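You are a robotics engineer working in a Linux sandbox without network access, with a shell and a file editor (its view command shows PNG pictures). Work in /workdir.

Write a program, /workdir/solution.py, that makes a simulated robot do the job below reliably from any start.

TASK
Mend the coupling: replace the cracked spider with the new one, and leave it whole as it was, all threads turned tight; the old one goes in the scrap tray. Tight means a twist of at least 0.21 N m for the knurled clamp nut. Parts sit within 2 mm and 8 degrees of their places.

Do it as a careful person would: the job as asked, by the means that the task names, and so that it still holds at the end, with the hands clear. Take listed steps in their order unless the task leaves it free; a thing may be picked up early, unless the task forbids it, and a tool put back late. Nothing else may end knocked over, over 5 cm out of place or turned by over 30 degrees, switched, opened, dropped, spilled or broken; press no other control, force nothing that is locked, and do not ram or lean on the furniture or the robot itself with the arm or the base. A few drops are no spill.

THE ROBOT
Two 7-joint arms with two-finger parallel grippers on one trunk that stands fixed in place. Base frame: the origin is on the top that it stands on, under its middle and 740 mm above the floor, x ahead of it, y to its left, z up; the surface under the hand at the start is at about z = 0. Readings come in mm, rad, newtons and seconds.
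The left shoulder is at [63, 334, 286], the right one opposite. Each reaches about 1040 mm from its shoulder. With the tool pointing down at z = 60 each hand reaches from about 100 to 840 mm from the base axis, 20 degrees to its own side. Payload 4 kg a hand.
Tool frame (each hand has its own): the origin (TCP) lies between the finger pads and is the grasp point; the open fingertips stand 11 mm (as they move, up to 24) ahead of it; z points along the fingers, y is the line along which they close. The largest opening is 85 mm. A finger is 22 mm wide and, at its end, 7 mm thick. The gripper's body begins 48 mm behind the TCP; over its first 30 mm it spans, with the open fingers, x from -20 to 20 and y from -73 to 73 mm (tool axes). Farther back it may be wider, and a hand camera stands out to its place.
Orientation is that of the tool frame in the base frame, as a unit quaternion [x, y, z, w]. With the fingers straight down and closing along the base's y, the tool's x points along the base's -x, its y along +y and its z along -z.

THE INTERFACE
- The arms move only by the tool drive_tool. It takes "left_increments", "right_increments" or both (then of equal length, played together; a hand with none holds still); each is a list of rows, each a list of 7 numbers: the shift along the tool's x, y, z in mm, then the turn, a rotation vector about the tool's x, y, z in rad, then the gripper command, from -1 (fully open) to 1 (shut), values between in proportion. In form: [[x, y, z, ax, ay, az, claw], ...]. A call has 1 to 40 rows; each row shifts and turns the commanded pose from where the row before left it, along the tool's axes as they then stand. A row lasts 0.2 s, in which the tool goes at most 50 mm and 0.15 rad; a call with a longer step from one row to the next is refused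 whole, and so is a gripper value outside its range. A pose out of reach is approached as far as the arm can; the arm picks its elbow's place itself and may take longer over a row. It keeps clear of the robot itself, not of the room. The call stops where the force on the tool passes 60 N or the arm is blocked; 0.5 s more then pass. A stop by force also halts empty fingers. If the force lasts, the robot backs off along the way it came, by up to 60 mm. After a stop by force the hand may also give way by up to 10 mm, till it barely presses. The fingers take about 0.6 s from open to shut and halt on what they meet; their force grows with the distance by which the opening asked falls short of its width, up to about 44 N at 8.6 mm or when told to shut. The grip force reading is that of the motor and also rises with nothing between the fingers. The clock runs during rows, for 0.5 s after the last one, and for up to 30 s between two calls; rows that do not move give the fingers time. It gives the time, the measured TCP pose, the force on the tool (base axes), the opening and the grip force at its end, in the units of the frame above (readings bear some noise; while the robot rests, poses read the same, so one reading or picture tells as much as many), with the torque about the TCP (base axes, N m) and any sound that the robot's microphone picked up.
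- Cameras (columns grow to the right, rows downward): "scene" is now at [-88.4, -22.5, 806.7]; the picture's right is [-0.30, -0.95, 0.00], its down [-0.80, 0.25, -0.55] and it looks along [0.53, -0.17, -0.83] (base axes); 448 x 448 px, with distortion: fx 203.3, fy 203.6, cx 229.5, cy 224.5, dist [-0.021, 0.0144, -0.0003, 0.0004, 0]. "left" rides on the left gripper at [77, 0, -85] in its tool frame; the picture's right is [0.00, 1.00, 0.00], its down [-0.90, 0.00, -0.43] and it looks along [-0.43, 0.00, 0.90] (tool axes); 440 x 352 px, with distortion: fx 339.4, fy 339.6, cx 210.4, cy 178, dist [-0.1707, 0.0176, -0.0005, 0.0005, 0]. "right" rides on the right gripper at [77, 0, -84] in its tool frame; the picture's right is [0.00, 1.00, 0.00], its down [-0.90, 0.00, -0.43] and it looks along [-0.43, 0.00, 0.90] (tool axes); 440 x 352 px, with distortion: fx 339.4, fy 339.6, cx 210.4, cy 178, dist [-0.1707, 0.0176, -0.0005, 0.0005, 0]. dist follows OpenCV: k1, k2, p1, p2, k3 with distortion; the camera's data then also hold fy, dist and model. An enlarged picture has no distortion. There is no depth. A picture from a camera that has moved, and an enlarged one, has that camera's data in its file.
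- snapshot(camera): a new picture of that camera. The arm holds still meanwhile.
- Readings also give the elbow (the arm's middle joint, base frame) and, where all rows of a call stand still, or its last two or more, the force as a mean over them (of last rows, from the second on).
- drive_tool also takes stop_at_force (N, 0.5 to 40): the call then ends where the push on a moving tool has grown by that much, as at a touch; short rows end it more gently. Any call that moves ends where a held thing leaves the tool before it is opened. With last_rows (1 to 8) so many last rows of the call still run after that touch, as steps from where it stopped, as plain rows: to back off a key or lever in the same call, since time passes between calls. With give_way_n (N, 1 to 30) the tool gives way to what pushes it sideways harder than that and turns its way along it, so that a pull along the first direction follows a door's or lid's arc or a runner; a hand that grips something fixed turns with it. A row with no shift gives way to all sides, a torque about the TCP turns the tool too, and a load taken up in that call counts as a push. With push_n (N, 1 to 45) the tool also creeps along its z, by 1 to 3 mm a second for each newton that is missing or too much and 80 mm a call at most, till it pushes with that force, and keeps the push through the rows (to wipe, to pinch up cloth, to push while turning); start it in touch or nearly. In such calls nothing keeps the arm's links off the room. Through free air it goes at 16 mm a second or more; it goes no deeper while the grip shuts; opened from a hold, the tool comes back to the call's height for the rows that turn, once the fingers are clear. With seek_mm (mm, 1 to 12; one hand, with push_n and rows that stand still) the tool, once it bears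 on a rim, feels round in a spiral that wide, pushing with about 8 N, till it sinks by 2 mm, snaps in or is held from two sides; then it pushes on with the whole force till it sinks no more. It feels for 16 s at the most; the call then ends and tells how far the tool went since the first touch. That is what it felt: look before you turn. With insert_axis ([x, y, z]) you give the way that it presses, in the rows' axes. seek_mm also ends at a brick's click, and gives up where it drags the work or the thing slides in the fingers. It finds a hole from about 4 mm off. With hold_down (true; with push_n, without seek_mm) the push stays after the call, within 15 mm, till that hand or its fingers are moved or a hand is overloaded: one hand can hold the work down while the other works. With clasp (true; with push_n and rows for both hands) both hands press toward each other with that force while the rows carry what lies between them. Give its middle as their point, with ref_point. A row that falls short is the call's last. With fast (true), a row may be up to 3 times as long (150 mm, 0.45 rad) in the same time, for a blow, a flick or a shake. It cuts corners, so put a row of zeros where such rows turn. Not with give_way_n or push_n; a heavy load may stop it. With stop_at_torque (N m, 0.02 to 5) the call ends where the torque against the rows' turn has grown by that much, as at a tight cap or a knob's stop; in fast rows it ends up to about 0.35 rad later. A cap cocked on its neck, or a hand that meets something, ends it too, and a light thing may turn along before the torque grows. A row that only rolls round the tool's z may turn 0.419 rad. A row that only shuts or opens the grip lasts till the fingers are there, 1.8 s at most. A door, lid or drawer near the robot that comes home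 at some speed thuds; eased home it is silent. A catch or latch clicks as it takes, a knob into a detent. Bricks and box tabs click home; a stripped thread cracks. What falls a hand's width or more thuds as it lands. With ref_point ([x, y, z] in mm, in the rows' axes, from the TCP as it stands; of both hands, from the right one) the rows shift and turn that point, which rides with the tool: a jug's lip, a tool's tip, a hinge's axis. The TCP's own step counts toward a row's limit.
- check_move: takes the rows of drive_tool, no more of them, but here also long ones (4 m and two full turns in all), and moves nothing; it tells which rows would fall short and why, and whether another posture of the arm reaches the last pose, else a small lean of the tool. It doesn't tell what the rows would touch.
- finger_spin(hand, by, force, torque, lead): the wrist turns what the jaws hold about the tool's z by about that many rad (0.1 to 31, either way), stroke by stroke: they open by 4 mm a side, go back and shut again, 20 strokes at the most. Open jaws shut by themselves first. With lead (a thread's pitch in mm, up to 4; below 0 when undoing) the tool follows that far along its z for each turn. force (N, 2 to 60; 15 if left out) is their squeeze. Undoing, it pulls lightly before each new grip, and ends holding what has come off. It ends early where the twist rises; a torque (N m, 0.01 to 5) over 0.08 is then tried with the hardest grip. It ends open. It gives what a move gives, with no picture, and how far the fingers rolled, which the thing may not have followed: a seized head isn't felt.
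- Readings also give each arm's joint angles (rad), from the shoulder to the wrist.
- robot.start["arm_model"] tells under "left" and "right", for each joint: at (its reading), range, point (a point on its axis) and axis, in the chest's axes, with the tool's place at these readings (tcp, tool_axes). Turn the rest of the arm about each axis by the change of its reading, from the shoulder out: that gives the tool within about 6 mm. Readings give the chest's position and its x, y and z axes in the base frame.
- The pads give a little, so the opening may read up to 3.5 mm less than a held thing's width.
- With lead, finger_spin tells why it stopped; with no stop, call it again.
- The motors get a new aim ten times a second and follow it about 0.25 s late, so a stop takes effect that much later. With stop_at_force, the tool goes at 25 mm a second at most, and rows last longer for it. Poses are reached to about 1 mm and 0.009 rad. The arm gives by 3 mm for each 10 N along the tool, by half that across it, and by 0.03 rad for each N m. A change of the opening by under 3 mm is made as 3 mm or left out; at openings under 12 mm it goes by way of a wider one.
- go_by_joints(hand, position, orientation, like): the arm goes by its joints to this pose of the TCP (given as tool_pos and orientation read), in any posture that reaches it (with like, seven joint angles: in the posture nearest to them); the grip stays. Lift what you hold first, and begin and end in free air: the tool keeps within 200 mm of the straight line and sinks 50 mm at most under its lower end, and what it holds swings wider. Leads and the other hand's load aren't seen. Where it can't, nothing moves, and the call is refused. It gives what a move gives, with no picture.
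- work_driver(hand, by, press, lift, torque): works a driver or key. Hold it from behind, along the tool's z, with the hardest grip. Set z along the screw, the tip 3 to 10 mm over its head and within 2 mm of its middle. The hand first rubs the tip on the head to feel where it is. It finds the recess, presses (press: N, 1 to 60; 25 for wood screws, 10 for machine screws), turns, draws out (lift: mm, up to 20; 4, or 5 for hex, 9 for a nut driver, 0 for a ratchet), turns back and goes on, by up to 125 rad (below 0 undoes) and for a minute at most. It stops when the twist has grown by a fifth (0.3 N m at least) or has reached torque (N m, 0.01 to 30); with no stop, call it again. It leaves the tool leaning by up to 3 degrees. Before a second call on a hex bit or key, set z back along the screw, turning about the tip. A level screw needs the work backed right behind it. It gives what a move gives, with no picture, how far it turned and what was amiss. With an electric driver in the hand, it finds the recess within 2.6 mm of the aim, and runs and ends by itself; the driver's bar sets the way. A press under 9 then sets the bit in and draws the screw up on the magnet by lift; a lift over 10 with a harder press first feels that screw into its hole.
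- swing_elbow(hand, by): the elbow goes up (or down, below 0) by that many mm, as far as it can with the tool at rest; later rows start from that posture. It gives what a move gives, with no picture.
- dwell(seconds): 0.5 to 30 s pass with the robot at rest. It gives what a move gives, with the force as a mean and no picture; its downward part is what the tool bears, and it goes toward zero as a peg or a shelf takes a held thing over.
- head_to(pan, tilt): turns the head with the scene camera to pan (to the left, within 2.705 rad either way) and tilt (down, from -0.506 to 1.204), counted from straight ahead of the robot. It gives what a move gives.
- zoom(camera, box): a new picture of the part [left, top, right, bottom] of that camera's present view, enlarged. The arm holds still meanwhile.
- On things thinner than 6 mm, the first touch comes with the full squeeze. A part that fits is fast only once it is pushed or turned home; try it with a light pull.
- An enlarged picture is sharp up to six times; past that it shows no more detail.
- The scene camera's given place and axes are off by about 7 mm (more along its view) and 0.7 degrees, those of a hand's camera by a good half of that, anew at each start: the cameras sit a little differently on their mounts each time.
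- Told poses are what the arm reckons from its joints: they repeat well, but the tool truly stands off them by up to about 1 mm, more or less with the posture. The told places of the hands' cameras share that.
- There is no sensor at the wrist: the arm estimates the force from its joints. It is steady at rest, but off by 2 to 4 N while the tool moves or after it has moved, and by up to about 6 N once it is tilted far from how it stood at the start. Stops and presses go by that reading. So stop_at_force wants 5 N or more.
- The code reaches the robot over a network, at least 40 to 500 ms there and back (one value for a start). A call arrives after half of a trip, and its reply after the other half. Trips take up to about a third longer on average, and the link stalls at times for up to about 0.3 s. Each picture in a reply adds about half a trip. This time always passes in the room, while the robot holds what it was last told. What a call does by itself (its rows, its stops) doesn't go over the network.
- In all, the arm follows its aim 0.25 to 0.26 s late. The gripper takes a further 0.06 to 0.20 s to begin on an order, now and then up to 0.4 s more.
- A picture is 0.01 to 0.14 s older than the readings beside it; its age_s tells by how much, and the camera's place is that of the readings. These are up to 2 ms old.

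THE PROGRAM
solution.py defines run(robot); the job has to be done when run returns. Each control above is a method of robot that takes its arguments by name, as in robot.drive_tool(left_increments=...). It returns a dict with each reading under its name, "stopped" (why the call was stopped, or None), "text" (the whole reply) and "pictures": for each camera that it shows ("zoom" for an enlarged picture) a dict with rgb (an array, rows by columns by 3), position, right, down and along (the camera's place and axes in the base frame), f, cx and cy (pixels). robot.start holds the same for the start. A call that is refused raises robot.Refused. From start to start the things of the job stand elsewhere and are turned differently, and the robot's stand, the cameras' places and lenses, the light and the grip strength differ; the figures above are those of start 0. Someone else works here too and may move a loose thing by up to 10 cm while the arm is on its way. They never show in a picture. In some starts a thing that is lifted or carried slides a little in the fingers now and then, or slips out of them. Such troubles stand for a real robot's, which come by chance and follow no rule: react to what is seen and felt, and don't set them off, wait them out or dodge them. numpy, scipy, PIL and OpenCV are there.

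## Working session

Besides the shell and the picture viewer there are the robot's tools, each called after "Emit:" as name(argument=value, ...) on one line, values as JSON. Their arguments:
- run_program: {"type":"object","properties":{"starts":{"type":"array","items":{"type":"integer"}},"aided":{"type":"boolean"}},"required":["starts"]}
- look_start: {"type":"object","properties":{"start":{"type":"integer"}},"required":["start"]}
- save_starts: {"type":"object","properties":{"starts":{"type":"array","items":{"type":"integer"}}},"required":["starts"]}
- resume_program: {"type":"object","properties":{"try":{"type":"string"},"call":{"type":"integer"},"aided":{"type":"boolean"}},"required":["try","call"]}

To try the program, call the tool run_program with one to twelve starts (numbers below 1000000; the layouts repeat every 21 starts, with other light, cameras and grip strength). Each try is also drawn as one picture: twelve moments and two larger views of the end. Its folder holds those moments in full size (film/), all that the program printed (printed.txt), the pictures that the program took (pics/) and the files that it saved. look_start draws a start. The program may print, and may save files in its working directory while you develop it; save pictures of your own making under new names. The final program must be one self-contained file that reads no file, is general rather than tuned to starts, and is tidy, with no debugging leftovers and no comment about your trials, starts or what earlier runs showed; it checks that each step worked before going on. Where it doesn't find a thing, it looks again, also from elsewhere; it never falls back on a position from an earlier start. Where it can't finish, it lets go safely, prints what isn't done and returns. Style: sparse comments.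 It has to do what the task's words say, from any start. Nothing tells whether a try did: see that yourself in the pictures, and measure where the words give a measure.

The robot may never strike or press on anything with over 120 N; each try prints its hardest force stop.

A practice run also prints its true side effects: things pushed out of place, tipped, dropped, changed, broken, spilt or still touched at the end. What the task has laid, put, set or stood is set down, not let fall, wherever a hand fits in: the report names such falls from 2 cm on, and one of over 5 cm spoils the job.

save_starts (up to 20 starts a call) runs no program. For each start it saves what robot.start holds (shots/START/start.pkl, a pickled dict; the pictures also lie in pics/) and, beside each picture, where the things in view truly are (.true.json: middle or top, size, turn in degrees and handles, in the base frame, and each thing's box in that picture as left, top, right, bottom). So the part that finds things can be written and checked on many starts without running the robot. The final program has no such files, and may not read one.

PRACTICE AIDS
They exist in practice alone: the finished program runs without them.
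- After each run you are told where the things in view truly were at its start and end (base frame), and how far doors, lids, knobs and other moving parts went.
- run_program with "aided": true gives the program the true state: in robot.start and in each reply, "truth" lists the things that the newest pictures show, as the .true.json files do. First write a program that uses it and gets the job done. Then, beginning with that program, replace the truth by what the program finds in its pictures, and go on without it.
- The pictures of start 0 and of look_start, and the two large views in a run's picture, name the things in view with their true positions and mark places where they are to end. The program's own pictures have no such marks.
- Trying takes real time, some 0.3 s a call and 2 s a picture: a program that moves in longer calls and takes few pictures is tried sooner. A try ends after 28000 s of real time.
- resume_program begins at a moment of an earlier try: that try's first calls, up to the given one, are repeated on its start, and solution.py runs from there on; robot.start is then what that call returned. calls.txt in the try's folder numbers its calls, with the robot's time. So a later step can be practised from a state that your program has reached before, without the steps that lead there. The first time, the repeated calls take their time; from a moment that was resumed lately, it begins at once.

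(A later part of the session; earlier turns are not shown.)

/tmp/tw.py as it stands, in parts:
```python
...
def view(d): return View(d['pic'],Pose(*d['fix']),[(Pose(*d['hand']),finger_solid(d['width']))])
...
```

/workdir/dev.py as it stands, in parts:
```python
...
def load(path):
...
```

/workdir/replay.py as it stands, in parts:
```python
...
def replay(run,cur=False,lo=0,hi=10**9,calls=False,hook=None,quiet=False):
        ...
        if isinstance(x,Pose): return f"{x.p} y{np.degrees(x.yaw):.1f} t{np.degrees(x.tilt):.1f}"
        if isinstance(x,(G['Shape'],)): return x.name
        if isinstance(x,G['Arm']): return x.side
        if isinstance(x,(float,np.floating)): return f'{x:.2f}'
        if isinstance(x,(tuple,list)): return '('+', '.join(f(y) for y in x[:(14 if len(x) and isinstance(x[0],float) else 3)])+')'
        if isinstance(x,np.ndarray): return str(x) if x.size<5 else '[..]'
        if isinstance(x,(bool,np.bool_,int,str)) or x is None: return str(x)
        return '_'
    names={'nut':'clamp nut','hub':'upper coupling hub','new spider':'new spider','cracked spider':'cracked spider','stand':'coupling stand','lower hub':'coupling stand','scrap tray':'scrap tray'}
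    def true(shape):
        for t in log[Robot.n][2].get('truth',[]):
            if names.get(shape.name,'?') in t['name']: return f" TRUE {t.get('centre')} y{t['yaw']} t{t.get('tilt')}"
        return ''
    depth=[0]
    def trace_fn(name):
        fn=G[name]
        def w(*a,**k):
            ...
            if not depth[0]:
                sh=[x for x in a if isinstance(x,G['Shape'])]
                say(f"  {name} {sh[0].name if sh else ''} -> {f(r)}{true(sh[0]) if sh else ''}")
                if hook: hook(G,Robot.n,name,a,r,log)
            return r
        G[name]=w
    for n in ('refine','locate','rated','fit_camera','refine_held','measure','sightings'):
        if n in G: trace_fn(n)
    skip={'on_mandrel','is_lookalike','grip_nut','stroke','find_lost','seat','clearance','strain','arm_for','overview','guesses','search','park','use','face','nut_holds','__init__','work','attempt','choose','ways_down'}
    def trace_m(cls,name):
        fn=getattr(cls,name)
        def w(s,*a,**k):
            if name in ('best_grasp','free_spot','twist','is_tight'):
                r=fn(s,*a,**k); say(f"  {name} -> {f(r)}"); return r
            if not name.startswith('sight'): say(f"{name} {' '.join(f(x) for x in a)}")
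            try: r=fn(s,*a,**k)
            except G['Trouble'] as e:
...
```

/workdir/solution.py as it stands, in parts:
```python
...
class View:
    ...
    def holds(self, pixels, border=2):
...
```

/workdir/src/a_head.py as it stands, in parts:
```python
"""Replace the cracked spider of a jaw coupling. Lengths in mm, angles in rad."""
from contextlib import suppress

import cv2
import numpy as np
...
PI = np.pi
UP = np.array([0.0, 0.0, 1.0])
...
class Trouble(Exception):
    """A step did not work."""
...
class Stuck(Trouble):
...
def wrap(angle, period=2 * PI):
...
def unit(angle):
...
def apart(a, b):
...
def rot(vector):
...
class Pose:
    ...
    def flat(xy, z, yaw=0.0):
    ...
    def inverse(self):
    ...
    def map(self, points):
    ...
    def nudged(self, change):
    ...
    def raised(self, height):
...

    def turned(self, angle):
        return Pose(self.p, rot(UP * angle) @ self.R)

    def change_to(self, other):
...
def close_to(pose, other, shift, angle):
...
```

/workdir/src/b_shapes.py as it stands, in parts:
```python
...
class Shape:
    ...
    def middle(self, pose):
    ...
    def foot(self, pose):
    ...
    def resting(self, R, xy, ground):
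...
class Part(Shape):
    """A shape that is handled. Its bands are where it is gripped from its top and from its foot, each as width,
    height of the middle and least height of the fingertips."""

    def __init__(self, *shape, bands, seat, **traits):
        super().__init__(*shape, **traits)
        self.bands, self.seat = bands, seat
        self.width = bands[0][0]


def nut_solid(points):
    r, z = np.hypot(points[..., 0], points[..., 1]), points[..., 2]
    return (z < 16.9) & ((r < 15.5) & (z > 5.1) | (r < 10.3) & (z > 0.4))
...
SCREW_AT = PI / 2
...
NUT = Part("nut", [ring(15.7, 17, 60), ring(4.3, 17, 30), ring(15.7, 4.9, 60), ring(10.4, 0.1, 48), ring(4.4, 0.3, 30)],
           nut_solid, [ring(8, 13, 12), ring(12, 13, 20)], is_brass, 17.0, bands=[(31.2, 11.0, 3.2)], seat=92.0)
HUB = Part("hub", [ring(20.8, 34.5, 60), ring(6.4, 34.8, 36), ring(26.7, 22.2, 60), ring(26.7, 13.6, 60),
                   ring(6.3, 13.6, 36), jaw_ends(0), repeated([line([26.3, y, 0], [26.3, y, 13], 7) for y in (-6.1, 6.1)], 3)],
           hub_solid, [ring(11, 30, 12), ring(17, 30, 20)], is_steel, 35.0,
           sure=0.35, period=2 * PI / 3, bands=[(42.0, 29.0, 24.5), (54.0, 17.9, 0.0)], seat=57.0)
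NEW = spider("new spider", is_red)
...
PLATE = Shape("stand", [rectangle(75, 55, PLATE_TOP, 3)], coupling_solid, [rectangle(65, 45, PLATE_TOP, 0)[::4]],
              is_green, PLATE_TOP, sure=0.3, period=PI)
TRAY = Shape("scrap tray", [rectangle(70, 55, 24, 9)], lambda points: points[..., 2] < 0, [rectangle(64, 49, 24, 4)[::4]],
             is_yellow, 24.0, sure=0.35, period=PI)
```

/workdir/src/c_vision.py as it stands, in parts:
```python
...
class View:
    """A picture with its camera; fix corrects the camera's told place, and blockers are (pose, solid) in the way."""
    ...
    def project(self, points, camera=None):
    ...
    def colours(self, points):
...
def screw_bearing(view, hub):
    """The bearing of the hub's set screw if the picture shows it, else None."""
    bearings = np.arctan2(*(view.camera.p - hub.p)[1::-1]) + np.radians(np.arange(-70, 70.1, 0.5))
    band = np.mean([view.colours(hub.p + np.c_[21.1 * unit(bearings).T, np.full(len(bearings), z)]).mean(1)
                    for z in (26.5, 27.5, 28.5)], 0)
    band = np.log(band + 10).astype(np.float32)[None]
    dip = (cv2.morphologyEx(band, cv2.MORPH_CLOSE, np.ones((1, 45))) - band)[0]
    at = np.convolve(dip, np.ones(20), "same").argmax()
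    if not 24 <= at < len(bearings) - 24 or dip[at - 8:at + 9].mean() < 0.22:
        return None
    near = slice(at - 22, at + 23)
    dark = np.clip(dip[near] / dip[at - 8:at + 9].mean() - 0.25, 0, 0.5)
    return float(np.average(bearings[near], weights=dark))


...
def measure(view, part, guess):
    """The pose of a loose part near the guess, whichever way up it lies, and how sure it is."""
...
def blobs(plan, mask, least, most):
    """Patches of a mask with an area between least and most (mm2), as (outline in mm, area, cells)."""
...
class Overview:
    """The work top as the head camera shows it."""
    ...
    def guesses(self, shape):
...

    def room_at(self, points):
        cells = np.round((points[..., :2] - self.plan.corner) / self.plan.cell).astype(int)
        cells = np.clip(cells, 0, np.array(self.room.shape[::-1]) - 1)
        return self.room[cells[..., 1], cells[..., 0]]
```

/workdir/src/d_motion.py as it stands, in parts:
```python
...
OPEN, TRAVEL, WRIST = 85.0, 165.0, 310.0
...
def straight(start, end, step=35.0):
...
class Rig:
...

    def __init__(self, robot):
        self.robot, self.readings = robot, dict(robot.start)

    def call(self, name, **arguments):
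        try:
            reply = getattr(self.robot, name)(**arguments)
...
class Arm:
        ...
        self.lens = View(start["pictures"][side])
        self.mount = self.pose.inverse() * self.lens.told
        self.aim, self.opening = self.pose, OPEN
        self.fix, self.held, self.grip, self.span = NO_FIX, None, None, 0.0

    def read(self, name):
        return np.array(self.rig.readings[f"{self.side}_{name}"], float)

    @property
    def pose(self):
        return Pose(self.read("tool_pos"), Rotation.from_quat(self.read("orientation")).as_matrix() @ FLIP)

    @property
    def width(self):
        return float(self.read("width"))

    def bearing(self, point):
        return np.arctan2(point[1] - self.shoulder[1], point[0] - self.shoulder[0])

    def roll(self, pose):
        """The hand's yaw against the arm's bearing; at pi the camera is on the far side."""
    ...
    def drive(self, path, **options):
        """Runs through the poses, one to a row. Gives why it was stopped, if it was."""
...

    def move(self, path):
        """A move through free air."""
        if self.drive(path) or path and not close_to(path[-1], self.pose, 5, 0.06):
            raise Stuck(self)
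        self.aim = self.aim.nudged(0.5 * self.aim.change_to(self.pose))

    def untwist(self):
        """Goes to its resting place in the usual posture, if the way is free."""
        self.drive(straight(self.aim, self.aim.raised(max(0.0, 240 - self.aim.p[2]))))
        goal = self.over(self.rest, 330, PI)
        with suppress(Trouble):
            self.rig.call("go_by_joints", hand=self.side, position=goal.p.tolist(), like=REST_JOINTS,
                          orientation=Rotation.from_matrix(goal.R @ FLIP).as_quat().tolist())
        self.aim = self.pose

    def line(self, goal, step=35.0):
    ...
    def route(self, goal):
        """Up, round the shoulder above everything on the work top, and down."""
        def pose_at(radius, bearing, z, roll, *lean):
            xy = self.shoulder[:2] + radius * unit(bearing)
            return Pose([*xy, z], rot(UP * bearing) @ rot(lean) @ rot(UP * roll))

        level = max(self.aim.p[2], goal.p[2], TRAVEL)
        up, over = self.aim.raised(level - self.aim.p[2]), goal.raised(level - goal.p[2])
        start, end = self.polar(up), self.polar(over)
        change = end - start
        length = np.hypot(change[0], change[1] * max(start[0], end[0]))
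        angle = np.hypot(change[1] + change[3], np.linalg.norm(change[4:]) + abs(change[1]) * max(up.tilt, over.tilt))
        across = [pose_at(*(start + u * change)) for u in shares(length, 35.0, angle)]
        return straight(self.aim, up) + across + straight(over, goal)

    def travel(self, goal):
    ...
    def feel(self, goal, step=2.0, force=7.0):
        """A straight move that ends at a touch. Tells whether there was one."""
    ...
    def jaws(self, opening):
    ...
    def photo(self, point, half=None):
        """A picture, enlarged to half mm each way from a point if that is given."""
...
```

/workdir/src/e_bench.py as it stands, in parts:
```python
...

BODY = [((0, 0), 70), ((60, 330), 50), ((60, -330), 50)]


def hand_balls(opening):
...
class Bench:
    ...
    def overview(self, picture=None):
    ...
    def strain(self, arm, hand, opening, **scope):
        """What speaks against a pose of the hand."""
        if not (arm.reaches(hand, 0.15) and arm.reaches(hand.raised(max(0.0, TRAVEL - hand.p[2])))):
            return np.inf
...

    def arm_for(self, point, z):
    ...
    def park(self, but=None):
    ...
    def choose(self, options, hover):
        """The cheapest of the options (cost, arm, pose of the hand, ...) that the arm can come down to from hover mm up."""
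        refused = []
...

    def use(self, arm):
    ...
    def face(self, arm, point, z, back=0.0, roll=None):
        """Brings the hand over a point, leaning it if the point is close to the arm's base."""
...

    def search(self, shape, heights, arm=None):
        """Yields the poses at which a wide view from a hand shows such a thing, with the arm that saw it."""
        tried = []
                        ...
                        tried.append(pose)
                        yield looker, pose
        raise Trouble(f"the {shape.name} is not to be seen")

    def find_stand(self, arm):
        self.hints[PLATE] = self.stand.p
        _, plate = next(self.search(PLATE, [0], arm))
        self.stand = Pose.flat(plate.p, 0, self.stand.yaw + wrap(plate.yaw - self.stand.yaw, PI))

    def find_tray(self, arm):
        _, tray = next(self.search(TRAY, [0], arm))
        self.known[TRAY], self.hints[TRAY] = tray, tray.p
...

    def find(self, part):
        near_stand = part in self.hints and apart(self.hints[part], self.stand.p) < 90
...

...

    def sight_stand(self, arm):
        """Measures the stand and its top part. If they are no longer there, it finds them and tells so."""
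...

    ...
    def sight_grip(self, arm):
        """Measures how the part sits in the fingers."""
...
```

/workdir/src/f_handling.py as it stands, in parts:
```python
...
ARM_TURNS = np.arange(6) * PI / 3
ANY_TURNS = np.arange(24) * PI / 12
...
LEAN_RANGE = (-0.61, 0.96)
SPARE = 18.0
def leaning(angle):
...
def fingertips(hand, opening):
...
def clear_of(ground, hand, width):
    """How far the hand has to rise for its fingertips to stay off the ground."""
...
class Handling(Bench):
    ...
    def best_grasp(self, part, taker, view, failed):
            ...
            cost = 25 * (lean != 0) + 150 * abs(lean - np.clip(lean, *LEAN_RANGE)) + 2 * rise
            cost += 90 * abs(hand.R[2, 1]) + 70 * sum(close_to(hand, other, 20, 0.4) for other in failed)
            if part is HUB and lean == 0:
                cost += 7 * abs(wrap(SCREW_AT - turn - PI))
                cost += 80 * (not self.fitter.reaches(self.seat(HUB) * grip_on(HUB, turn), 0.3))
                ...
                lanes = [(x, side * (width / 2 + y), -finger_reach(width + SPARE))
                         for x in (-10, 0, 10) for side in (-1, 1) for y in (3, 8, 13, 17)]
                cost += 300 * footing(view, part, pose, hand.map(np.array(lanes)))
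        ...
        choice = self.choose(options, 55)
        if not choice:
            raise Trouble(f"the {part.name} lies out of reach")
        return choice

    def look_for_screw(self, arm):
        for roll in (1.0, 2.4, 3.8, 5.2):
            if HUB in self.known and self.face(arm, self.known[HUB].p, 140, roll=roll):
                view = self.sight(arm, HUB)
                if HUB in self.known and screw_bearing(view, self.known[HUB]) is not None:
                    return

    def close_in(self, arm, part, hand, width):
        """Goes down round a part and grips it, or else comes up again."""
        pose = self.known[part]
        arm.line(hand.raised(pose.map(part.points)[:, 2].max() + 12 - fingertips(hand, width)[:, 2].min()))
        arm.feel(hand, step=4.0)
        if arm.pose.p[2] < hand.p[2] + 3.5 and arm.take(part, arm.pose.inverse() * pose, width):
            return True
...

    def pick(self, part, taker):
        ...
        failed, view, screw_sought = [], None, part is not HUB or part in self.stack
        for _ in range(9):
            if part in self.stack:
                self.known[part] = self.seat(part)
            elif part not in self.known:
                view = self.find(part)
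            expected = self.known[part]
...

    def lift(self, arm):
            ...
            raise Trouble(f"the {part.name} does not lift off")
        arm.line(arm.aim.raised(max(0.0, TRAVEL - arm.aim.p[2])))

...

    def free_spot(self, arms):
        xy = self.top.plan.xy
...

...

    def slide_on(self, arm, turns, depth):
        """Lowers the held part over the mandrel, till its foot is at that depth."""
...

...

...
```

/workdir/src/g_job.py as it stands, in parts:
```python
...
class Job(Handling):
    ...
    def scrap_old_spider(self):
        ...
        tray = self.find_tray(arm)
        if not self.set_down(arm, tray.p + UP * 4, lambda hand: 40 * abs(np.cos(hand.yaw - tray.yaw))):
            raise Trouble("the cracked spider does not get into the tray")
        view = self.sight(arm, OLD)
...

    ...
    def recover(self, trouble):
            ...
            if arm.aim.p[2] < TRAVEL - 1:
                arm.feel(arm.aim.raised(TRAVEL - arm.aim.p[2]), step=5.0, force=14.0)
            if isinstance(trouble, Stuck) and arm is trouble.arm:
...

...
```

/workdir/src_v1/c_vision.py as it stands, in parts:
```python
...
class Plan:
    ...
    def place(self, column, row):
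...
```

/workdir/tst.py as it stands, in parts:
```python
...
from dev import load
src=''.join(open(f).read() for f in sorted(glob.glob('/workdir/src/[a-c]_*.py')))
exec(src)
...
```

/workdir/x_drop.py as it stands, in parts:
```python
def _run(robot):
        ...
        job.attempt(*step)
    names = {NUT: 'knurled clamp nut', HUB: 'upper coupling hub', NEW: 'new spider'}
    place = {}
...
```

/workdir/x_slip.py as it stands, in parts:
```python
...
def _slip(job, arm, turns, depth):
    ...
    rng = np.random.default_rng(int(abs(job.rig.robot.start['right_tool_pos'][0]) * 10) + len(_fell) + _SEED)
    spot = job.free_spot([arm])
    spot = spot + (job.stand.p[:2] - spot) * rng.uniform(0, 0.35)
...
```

View /tmp/m.png

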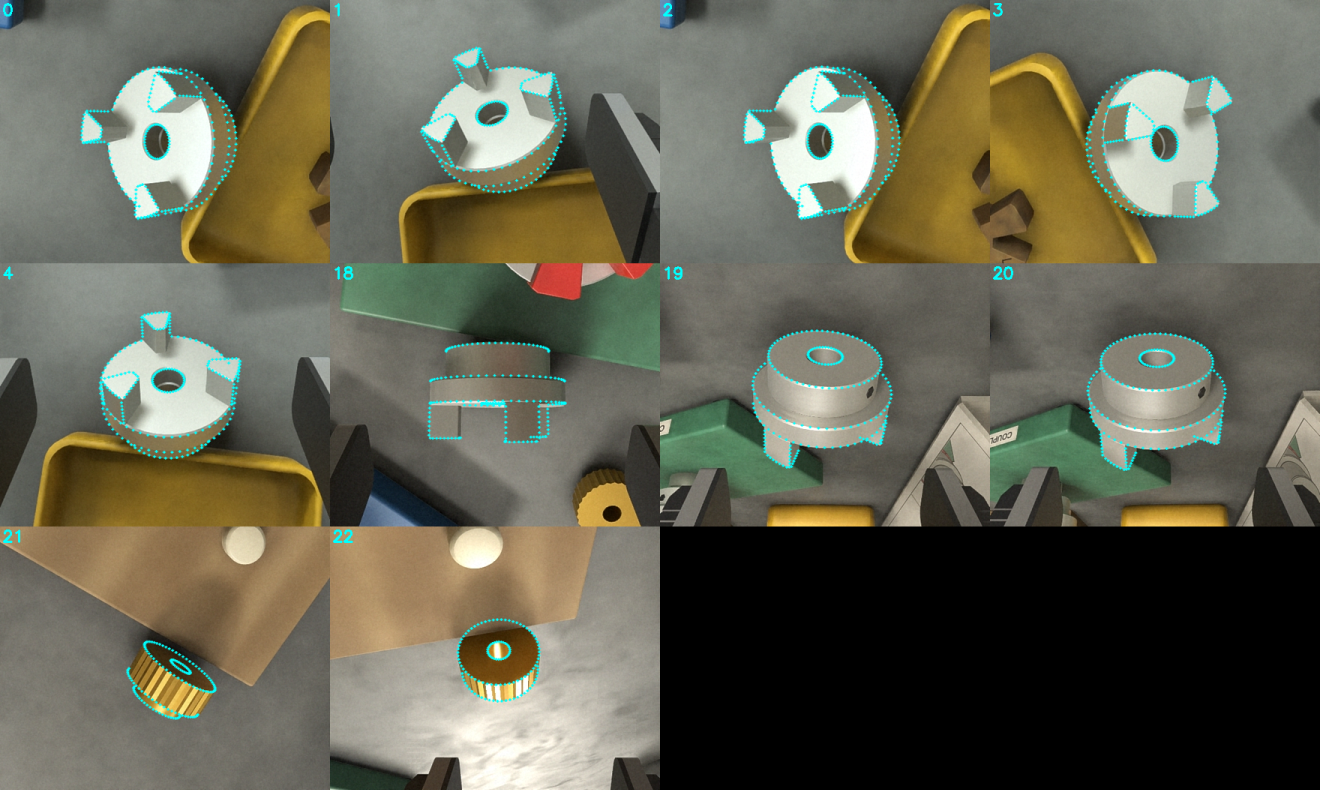

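```bash
cd /workdir && python3 - <<'E'
def edit(path, *pairs):
    s=open(path).read()
    for a,b in pairs:
        assert s.count(a)==1,(path,a[:60],s.count(a))
        s=s.replace(a,b)
    open(path,'w').write(s)
def between(path,a,b):
    s=open(path).read(); i=s.index(a); return s[i:s.index(b,i)]

edit('src/c_vision.py',
('''    def room_at(self, points):''','''    def changes(self, part, earlier):
        """Middles of patches of the part's colour and size that an earlier overview does not have."""
        changed = np.abs(np.log((self.plan.rgb + 25) / (earlier.plan.rgb + 25))).max(-1) > 0.2
        mask = cv2.morphologyEx(np.uint8(changed & part.colour(self.plan.rgb)), cv2.MORPH_CLOSE, np.ones((3, 3)))
        mask = cv2.morphologyEx(mask, cv2.MORPH_OPEN, np.ones((3, 3)))
        area = PI * part.radius ** 2
        middles = [outline.mean(0) for outline, _, _ in blobs(self.plan, mask > 0, 0.2 * area, 2.4 * area)]
        return [middle for middle in middles if middle[0] < self.back + 20]

    def room_at(self, points):'''),
(between('src/c_vision.py','    band = np.mean([view.colours(hub.p','    at = np.convolve'),
'''    wall = [view.colours(hub.p + np.c_[21.1 * unit(bearings).T, np.full(len(bearings), z)]).mean(1) for z in range(24, 32)]
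    bands = np.log(cv2.blur(np.float32(wall), (1, 3)) + 10)
    dips = cv2.morphologyEx(bands, cv2.MORPH_CLOSE, np.ones((1, 45))) - bands
    dip = dips[cv2.blur(dips, (17, 1)).max(1).argmax()]
'''))
E
cat > /tmp/td.py <<'E'
import sys; sys.path[:0]=['/workdir','/tmp']
from tst import *
import pickle
S=pickle.load(open('/workdir/scenes.pkl','rb'))
names={'knurled clamp nut':NUT,'upper coupling hub':HUB,'new spider':NEW}
for run,L in S.items():
    if len(L)<2: continue
    T={t['name']:np.array(t['centre']) for t in L[0][2]}
    e=T['coupling stand'][:2]-Overview(View(L[0][1])).guesses(PLATE)[0]
    def ov(p):
        v=View(p); v.camera=Pose(v.told.p+np.r_[e,0],v.told.R); return Overview(v)
    a=ov(L[0][1]); out=[]; seen=set()
    for n,p,tr in L[1:]:
        b=ov(p)
        for t in tr:
            if t['name'] in names and np.abs(T.get(t['name'],1e3)-t['centre']).max()>20 and t['centre'][2]<45 and tuple(t['centre']) not in seen:
                seen.add(tuple(t['centre']))
                c=b.changes(names[t['name']],a); d=[apart(x,t['centre']) for x in c]
                out.append(f"{names[t['name']].name[:3]}{min(d,default=999):.0f}/{len(c)}"+(f"@{n}{t['centre']}" if min(d,default=999)>18 else ''))
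    print(run[-7:],' '.join(out))
E
python3 /tmp/td.py
cat > /tmp/ts.py <<'E'
import sys; sys.path[:0]=['/workdir','/tmp']
from tst import *
import pickle,gzip
# set-screw detection on all close views of a level hub
res=[]
for run in ['014_start15','014_start26','014_start22','014_start29','013_start2','013_start35','014_start34']:
    log=pickle.load(gzip.open(f'/workdir/runs/{run}/rec.pkl.gz'))
    for n,(name,k,r) in enumerate(log[:520]):
        if name!='zoom' or n<90: continue
        for t in r.get('truth',[]):
            if t['name']=='upper coupling hub' and t.get('tilt',0)<3 and t['centre'][2]<20:
                v=View(r['pictures']['zoom'])
                if np.abs(v.project(np.array(t['centre']))-v.size/2).max()>60: continue
                pose,s=measure(v,HUB,Pose.flat(t['centre'],0,np.radians(t['yaw'])))
                b=screw_bearing(v,pose); cam=np.arctan2(*(v.camera.p-pose.p)[1::-1]); true=np.radians(t['yaw'])+PI/2
                steep=np.degrees(np.arctan2(apart(v.camera.p,pose.p)-21,v.camera.p[2]-27))
                res.append((round(abs(np.degrees(wrap(true-cam)))),round(steep),None if b is None else round(np.degrees(wrap(b-true)))))
print(sorted(res,key=lambda r:r[0]))
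E
python3 /tmp/ts.py
```

```text
[(0, 14, -1), (0, 19, 0), (0, 20, 0), (0, 21, -1), (1, 18, 0), (1, 19, 0), (1, 19, 1), (1, 18, -1), (1, 18, 0), (2, 19, -2), (3, 17, 1), (3, 20, -1), (8, 16, 0), (10, 14, -1), (17, 28, -1), (22, 21, 0), (25, 16, -1), (25, 16, 0), (30, 17, -2), (32, 16, 1), (34, 17, None), (43, 15, None), (51, 16, -3), (59, 17, None), (60, 20, None), (61, 21, None), (61, 20, None), (67, 15, None), (74, 16, None), (80, 14, None), (81, 16, None), (87, 20, None), (88, 15, None), (92, 19, None), (92, 17, None), (107, 29, None), (107, 17, None), (109, 20, None), (112, 18, None), (114, 17, None), (120, 18, None), (121, 18, None), (121, 20, None), (122, 16, None), (123, 17, None), (124, 20, None), (127, 17, None), (136, 36, None), (146, 17, None), (147, 17, None), (148, 16, None), (149, 15, None), (150, 18, None), (157, 15, None), (172, 16, None), (178, 16, None)]Traceback (most recent call last):
  File "/tmp/td.py", line 8, in <module>
    T={t['name']:np.array(t['centre']) for t in L[0][2]}
                          ~^^^^^^^^^^
KeyError: 'centre'
```

```bash
cd /workdir && sed -i "s/T={t\['name'\]:np.array(t\['centre'\]) for t in L\[0\]\[2\]}/T={t['name']:np.array(t['centre']) for t in L[0][2] if 'centre' in t}/" /tmp/td.py && python3 /tmp/td.py
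```

```text
start25 hub14/4 nut7/1 nut8/2 hub1/5 hub4/5 nut7/2 hub5/5 nut6/2 hub15/5 hub9/5 nut5/1
start29 hub5/4 nut3/1 nut2/1 hub8/7 new4/1 nut2/1 new1/1 hub4/5 nut999/0@216[55.0, 27.0, 16.0] new1/1 hub4/8 new0/1 hub8/7
start30 hub7/2 nut2/2 nut375/1@120[536.0, 34.0, 9.0] hub11/8 new3/1 new3/1 new3/1
start33 hub8/6 nut2/1 nut6/1 hub8/3 nut5/1
start34 hub2/2 nut1/1 nut2/1 hub2/3 new4/1 nut1/3 hub6/3 nut0/1 nut2/1 new1/1 hub6/8 hub4/5 nut1/3
start39 hub8/2 nut1/2 nut0/2
start10 hub6/2 nut3/5
start18 
start22 nut4/2
start26 nut6/2
```

```bash
cd /workdir && cat > /tmp/ed.py <<'E'
def edit(path, *pairs):
    s=open(path).read()
    for a,b in pairs:
        assert s.count(a)==1,(path,a[:60],s.count(a))
        s=s.replace(a,b)
    open(path,'w').write(s)
def between(path,a,b):
    s=open(path).read(); i=s.index(a); return s[i:s.index(b,i)]
E
python3 - <<'E'
import sys; sys.path.insert(0,'/tmp')
from ed import *
B,D,E_,F='src/b_shapes.py','src/d_motion.py','src/e_bench.py','src/f_handling.py'
edit(B,
('''    height of the middle and least height of the fingertips."""

    def __init__(self, *shape, bands, seat, **traits):
        super().__init__(*shape, **traits)
        self.bands, self.seat = bands, seat
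''','''    height of the middle and least height of the fingertips; side is its tilt when it rests on its side."""

    def __init__(self, *shape, bands, seat, side=PI / 2, **traits):
        super().__init__(*shape, **traits)
        self.bands, self.seat, self.side = bands, seat, side
'''),
("(54.0, 17.9, 0.0)], seat=57.0)","(54.0, 17.9, 0.0)], seat=57.0, side=1.99)"))

edit(D,
(between(D,'    def move(self, path):','    def untwist'),
'''    def move(self, path):
        """A move through free air. A small miss is made good."""
        for _ in range(2):
            goal = (path or [self.aim])[-1]
            if self.drive(path) or not close_to(goal, self.pose, 20, 0.1):
                break
            if close_to(goal, self.pose, 5, 0.06):
                self.aim = self.aim.nudged(0.5 * self.aim.change_to(self.pose))
                return
            path = straight(self.aim, goal)
        raise Stuck(self)

'''),
('''        level = max(self.aim.p[2], goal.p[2], TRAVEL)
        up, over = self.aim.raised(level - self.aim.p[2]), goal.raised(level - goal.p[2])
''','''        up, over = self.aim.at_least(TRAVEL), goal.at_least(TRAVEL)
'''),
('length = np.hypot(change[0], change[1] * max(start[0], end[0]))','length = np.linalg.norm(change[:3] * (1, max(start[0], end[0]), 1))'),
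('straight(self.aim, self.aim.raised(max(0.0, 240 - self.aim.p[2])))','straight(self.aim, self.aim.at_least(240))'),
('''    def bearing(self, point):''','''    @property
    def twisted(self):
        return abs(self.read("joint angles")[2]) > 1.9

    def bearing(self, point):'''))
edit('src/a_head.py',('''    def turned(self, angle):''','''    def at_least(self, height):
        return self.raised(max(0.0, height - self.p[2]))

    def turned(self, angle):'''))

edit(E_,
('hand.raised(max(0.0, TRAVEL - hand.p[2]))','hand.at_least(TRAVEL)'),
('"""The cheapest of the options (cost, arm, pose of the hand, ...) that the arm can come down to from hover mm up."""','"""The cheapest option (cost, arm, pose of the hand, ...) that the arm can come down to from hover mm up."""'),
(between(E_,'    def find(self, part):','    def sight_stand'),
'''    def leads(self, part):
        """Yields poses at which a loose part may lie: first where the work top has changed."""
        last = self.hints.get(part, Overview.MIDDLE)
        self.park()
        for xy in sorted(self.overview().changes(part, self.top), key=lambda xy: apart(xy, last))[:4]:
            yield Pose.flat(xy, 0)
        for _, pose in self.search(part, [0, 14] + [part.seat + 5] * (apart(last, self.stand.p) < 90)):
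            yield pose

    def find(self, part):
        """Follows each lead till a close view is beyond doubt, or two agree on how the part lies. Gives that view."""
        for pose in self.leads(part):
            arm, seen = self.arm_for(pose.p, 150), []
            self.use(arm)
            arm.jaws(OPEN)
            for looks, roll in enumerate((2.0, 4.3, 3.1, 0.9)):
                middle = part.middle(pose)
                if looks > 1 and not seen or not self.face(arm, middle, max(150, middle[2] + 80), roll=roll):
                    break
                view, found, score = self.locate(arm, part, pose)
                if score > 0.9 or score > SURE and any(part.lies_alike(found, other) for other in seen):
                    self.known[part], self.hints[part] = found, found.p
                    return view
                if score > SURE:
                    pose = found
                    seen.append(found)

    def locate(self, arm, part, guess):
        """A close view, the pose of a loose part in it, and how sure that is. The part has to lie on something."""
        view = arm.photo(part.middle(guess), 50)
        pose, score = measure(view, part, guess)
        borne = part.foot(pose) < 30 or apart(pose.p, self.stand.p) < 40
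        whole = view.holds(view.project(pose.map(part.points))).mean() > 0.8
        return view, pose, score * (borne and whole)

    def sight(self, arm, part):
        """Measures a loose part where it should be, or else forgets that place."""
        view, pose, score = self.locate(arm, part, self.known.pop(part))
        if score > SURE:
            self.known[part], self.hints[part] = pose, pose.p
        return view

'''),
('''    def search(self, shape, heights, arm=None):
        """Yields the poses at which a wide view from a hand shows such a thing, with the arm that saw it."""''','''    def search(self, shape, heights, arm=None):
        """Yields the poses at which a wide view from a hand shows such a thing."""'''),
('yield looker, pose','yield pose'),
('''        for _, pose in self.search(part, [0, 14] + [part.seat + 5] * (apart(last, self.stand.p) < 90)):
            yield pose
''','''        yield from self.search(part, [0, 14] + [part.seat + 5] * (apart(last, self.stand.p) < 90))
'''),
('_, plate = next(','plate = next('),('_, tray = next(','tray = next('),
('BODY = [((0, 0), 70), ((60, 330), 50), ((60, -330), 50)]\n','BODY = [((0, 0), 70), ((60, 330), 50), ((60, -330), 50)]\nSURE = 0.6\n'))
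edit(B,('''        self.width = bands[0][0]
''','''        self.width = bands[0][0]

    def lies_alike(self, pose, other):
        return np.linalg.norm(self.middle(pose) - self.middle(other)) < 5 and pose.R[:, 2] @ other.R[:, 2] > 0.97
'''))

edit(F,
('''    def __init__(self, robot):
        super().__init__(robot)
        self.bad_spots = []

''',''),
('''            cost += 90 * abs(hand.R[2, 1]) + 70 * sum(close_to(hand, other, 20, 0.4) for other in failed)
''','''            cost += 90 * abs(hand.R[2, 1])
            cost += 70 * sum(apart(hand.p, other.p) < 20 and abs(hand.R[:, 1] @ other.R[:, 1]) > 0.93 for other in failed)
'''),
('for x in (-10, 0, 10) for side in (-1, 1) for y in (3, 8, 13, 17)]','for x in (-12, 0, 12) for side in (-1, 1) for y in (3, 8, 13, 19)]'),
('''        if not choice:
            raise Trouble(f"the {part.name} lies out of reach")''','''        if not choice:
            del self.known[part]
            raise Trouble(f"the {part.name} lies out of reach")'''),
(between(F,'    def look_for_screw','    def close_in'),
'''    def look_for_screw(self, arm):
        """Looks at the three places where the hub's set screw may be, last at the one that is hardest to see."""
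        def roll_for(hub):
            return (hub.yaw + SCREW_AT + PI - arm.bearing(hub.p)) % (2 * PI)

        for hub in sorted(map(self.known[HUB].turned, ARM_TURNS[::2]), key=lambda hub: abs(roll_for(hub) - PI)):
            self.known[HUB] = hub
            if self.face(arm, hub.p, 115, roll=roll_for(hub)):
                view = self.sight(arm, HUB)
                if HUB not in self.known or screw_bearing(view, self.known[HUB]) is not None:
                    return

'''),
('''        for _ in range(9):
            if part in self.stack:''','''        for _ in range(9):
            for arm in self.arms:
                if arm.twisted:
                    arm.untwist()
            if part in self.stack:'''),
('arm.line(arm.aim.raised(max(0.0, TRAVEL - arm.aim.p[2])))','arm.line(arm.aim.at_least(TRAVEL))'),
(between(F,'    def free_spot(self, arms):','    def slide_on'),
'''    def free_spots(self, arms):
        """Yields places on the work top with room for a part, each with what speaks against it."""
        xy = self.top.plan.xy
        things = [(at, radius + 35) for at, radius in BODY] + [(at, 68) for at in [self.stand.p] + self.top.posts]
        things += [(pose.p, 62 if shape is TRAY else shape.radius + 8) for shape, pose in self.known.items()]
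        gaps = [np.linalg.norm(xy - at[:2], axis=2) - radius for at, radius in things]
        room = np.min([self.top.room, xy[..., 0] - 60] + gaps, 0)
        cost = 62 - np.minimum(room, 62) + 60 * (room < 32) + 0.05 * np.linalg.norm(xy - self.stand.p[:2], axis=2)
        for arm in self.arms:
            far = np.linalg.norm(xy - arm.shoulder[:2], axis=2)
            cost += 100 * ((far < 280) | (far > 650)) if arm in arms else 0.3 * np.maximum(0, 260 - far)
        for _ in range(10):
            best = np.unravel_index(cost.argmin(), cost.shape)
            yield 3 * cost[best], np.r_[xy[best], 0]
            cost[np.linalg.norm(xy - xy[best], axis=2) < 45] = np.inf

    def ways_down(self, arm, spots, cost):
        """Yields poses of the hand that lay the held part down: upright, or else on its side for a new grip."""
        part, grip = arm.held, arm.grip
        square = np.arctan2(-grip.R[0, 2], grip.R[2, 2])
        rights = abs(square - np.clip(square, *LEAN_RANGE)) < 0.55
        best = square if rights else square - np.sign(square) * part.side
        for lean in np.unique(np.clip(np.r_[best + np.array([0, -0.15, 0.15, -0.3]), 0.5, 0], *LEAN_RANGE)):
            miss = abs(lean - best)
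            falls_back = miss > (0.55 if rights else 0.08 if part is HUB else 0.32)
            for turn, (drawback, spot) in product(ANY_TURNS, spots):
                tipped = rot(UP * turn) @ grip.R.T @ leaning(lean - square).R @ grip.R
                hand = part.resting(tipped, spot, spot[2]) * grip.inverse()
                hand = hand.raised(clear_of(spot[2] - 1.5, hand, arm.span))
                total = drawback + 200 * miss + 400 * falls_back + self.strain(arm, hand, arm.span + 12) + cost(hand)
                if not rights and total < np.inf:
                    next_grip = Pose(hand.p + UP * 8, hand.R) * leaning(LEAN_RANGE[0] - lean)
                    total += min(150, self.strain(arm, next_grip, arm.span + SPARE))
                yield total, arm, hand, spot

    def set_down(self, arm, spots, cost):
        """Lowers the held part onto one of the spots. Gives that spot if something is in the way there."""
        part = arm.held
        for measured in range(4):
            choice = self.choose(self.ways_down(arm, spots, cost), 40)
            if not choice:
                raise Trouble(f"the {part.name} cannot be set down")
            _, hand, spot = choice
            if measured and close_to(arm.aim, hand.raised(40), 15, 0.35):
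                break
            arm.travel(hand.raised(40))
            self.sight_grip(arm)
            spots = [(drawback - 30 * (other is spot), other) for drawback, other in spots]
        arm.line(hand.raised(28))
        touched = arm.feel(hand.raised(7), step=5.0) or arm.feel(hand.raised(-8))
        if not touched or arm.pose.p[2] > hand.p[2] + 6:
            arm.line(hand.raised(40))
            return spot
        self.known[part] = hand * arm.grip
        self.hints[part] = self.known[part].p
        arm.jaws(arm.span + 12)
        arm.line(arm.aim.raised(60))
        return None

    def set_aside(self, arm, taker=None):
        def crowding(hand):
            return 2 * max(0, 20 - self.top.room_at(fingertips(hand, arm.span + 12)).min())

        spots = list(self.free_spots({arm, taker or arm}))
        while spots:
            taken = self.set_down(arm, spots, crowding)
            if taken is None:
                return
            spots = [(drawback, spot) for drawback, spot in spots if spot is not taken]
        raise Trouble("there is no free spot on the work top")

'''))
edit('src/a_head.py',('from contextlib import suppress\n','from contextlib import suppress\nfrom itertools import product\n'))
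edit('src/g_job.py',
('''        if not self.set_down(arm, tray.p + UP * 4, lambda hand: 40 * abs(np.cos(hand.yaw - tray.yaw))):
''','''        self.set_down(arm, [(0, tray.p + UP * 4)], lambda hand: 40 * abs(np.cos(hand.yaw - tray.yaw)))
        if arm.held:
'''),
('arm.feel(arm.aim.raised(TRAVEL - arm.aim.p[2]), step=5.0, force=14.0)','arm.feel(arm.aim.at_least(TRAVEL), step=5.0, force=14.0)'),
('arm.line(arm.aim.raised(max(0.0, TRAVEL - arm.aim.p[2])))','arm.line(arm.aim.at_least(TRAVEL))'))
E
sed -i 's/spot = job.free_spot(\[arm\])/spot = next(job.free_spots([arm]))[1][:2]/' x_slip.py
python3 - <<'E'
s=open('/workdir/replay.py').read()
s=s.replace("'choose','ways_down'}","'choose','ways_down','free_spots','leads','locate'}")
open('/workdir/replay.py','w').write(s)
E
python3 build.py; python3 -m pyflakes solution.py 2>&1 | head
```

```text
1627 lines
python3.13: No module named pyflakes
```

```bash
cd /workdir && ls && wc -l src/*.py && cat build.py && cat x_slip.py
```

```text
build.py
dev.py
drops.pkl
harness.py
lib0.py
lib1.py
mont.py
pics
replay.py
runs
scenes.pkl
shots
solution.py
src
src_v1
start0
tilted.pkl
tst.py
x_drop.py
x_slip.py
   94 src/a_head.py
  188 src/b_shapes.py
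  399 src/c_vision.py
  182 src/d_motion.py
  283 src/e_bench.py
  268 src/f_handling.py
  212 src/g_job.py
   35 src/survey.py
 1661 total
import glob,sys
src=''.join(open(f).read() for f in sorted(glob.glob('/workdir/src/[a-z]_*.py')))
if len(sys.argv)>1:
    resume=sys.argv[2:4] if len(sys.argv)>3 and sys.argv[2]!='-' else None
    src+=f'\n\n_RESUME={resume!r}\n'+open('/workdir/harness.py').read()
    if len(sys.argv)>4: src+=open(sys.argv[4]).read()
open('/workdir/solution.py','w').write(src)
compile(src,'solution.py','exec'); print(len(src.split('\n')),'lines')

_slide_on, _fell = Job.slide_on, []
def _slip(job, arm, turns, depth):
    part = arm.held
    if part in _fell or part not in _FALL:
        return _slide_on(job, arm, turns, depth)
    _fell.append(part)
    rng = np.random.default_rng(int(abs(job.rig.robot.start['right_tool_pos'][0]) * 10) + len(_fell) + _SEED)
    spot = next(job.free_spots([arm]))[1][:2]
    spot = spot + (job.stand.p[:2] - spot) * rng.uniform(0, 0.35)
    hand = arm.over(spot, rng.uniform(130, 170), rng.uniform(2, 4.3)) * Pose([0, 0, 0], rot([rng.uniform(-.1, .1), rng.choice([-1, 1]) * rng.uniform(0.3, 0.6), 0]))
    if not arm.reaches(hand): hand = arm.over(spot, 165, PI)
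    arm.travel(hand); arm.jaws(OPEN)
    raise Dropped(part, arm.pose.p)
Job.slide_on, _FALL, _SEED = _slip, (HUB, NUT), 0
```

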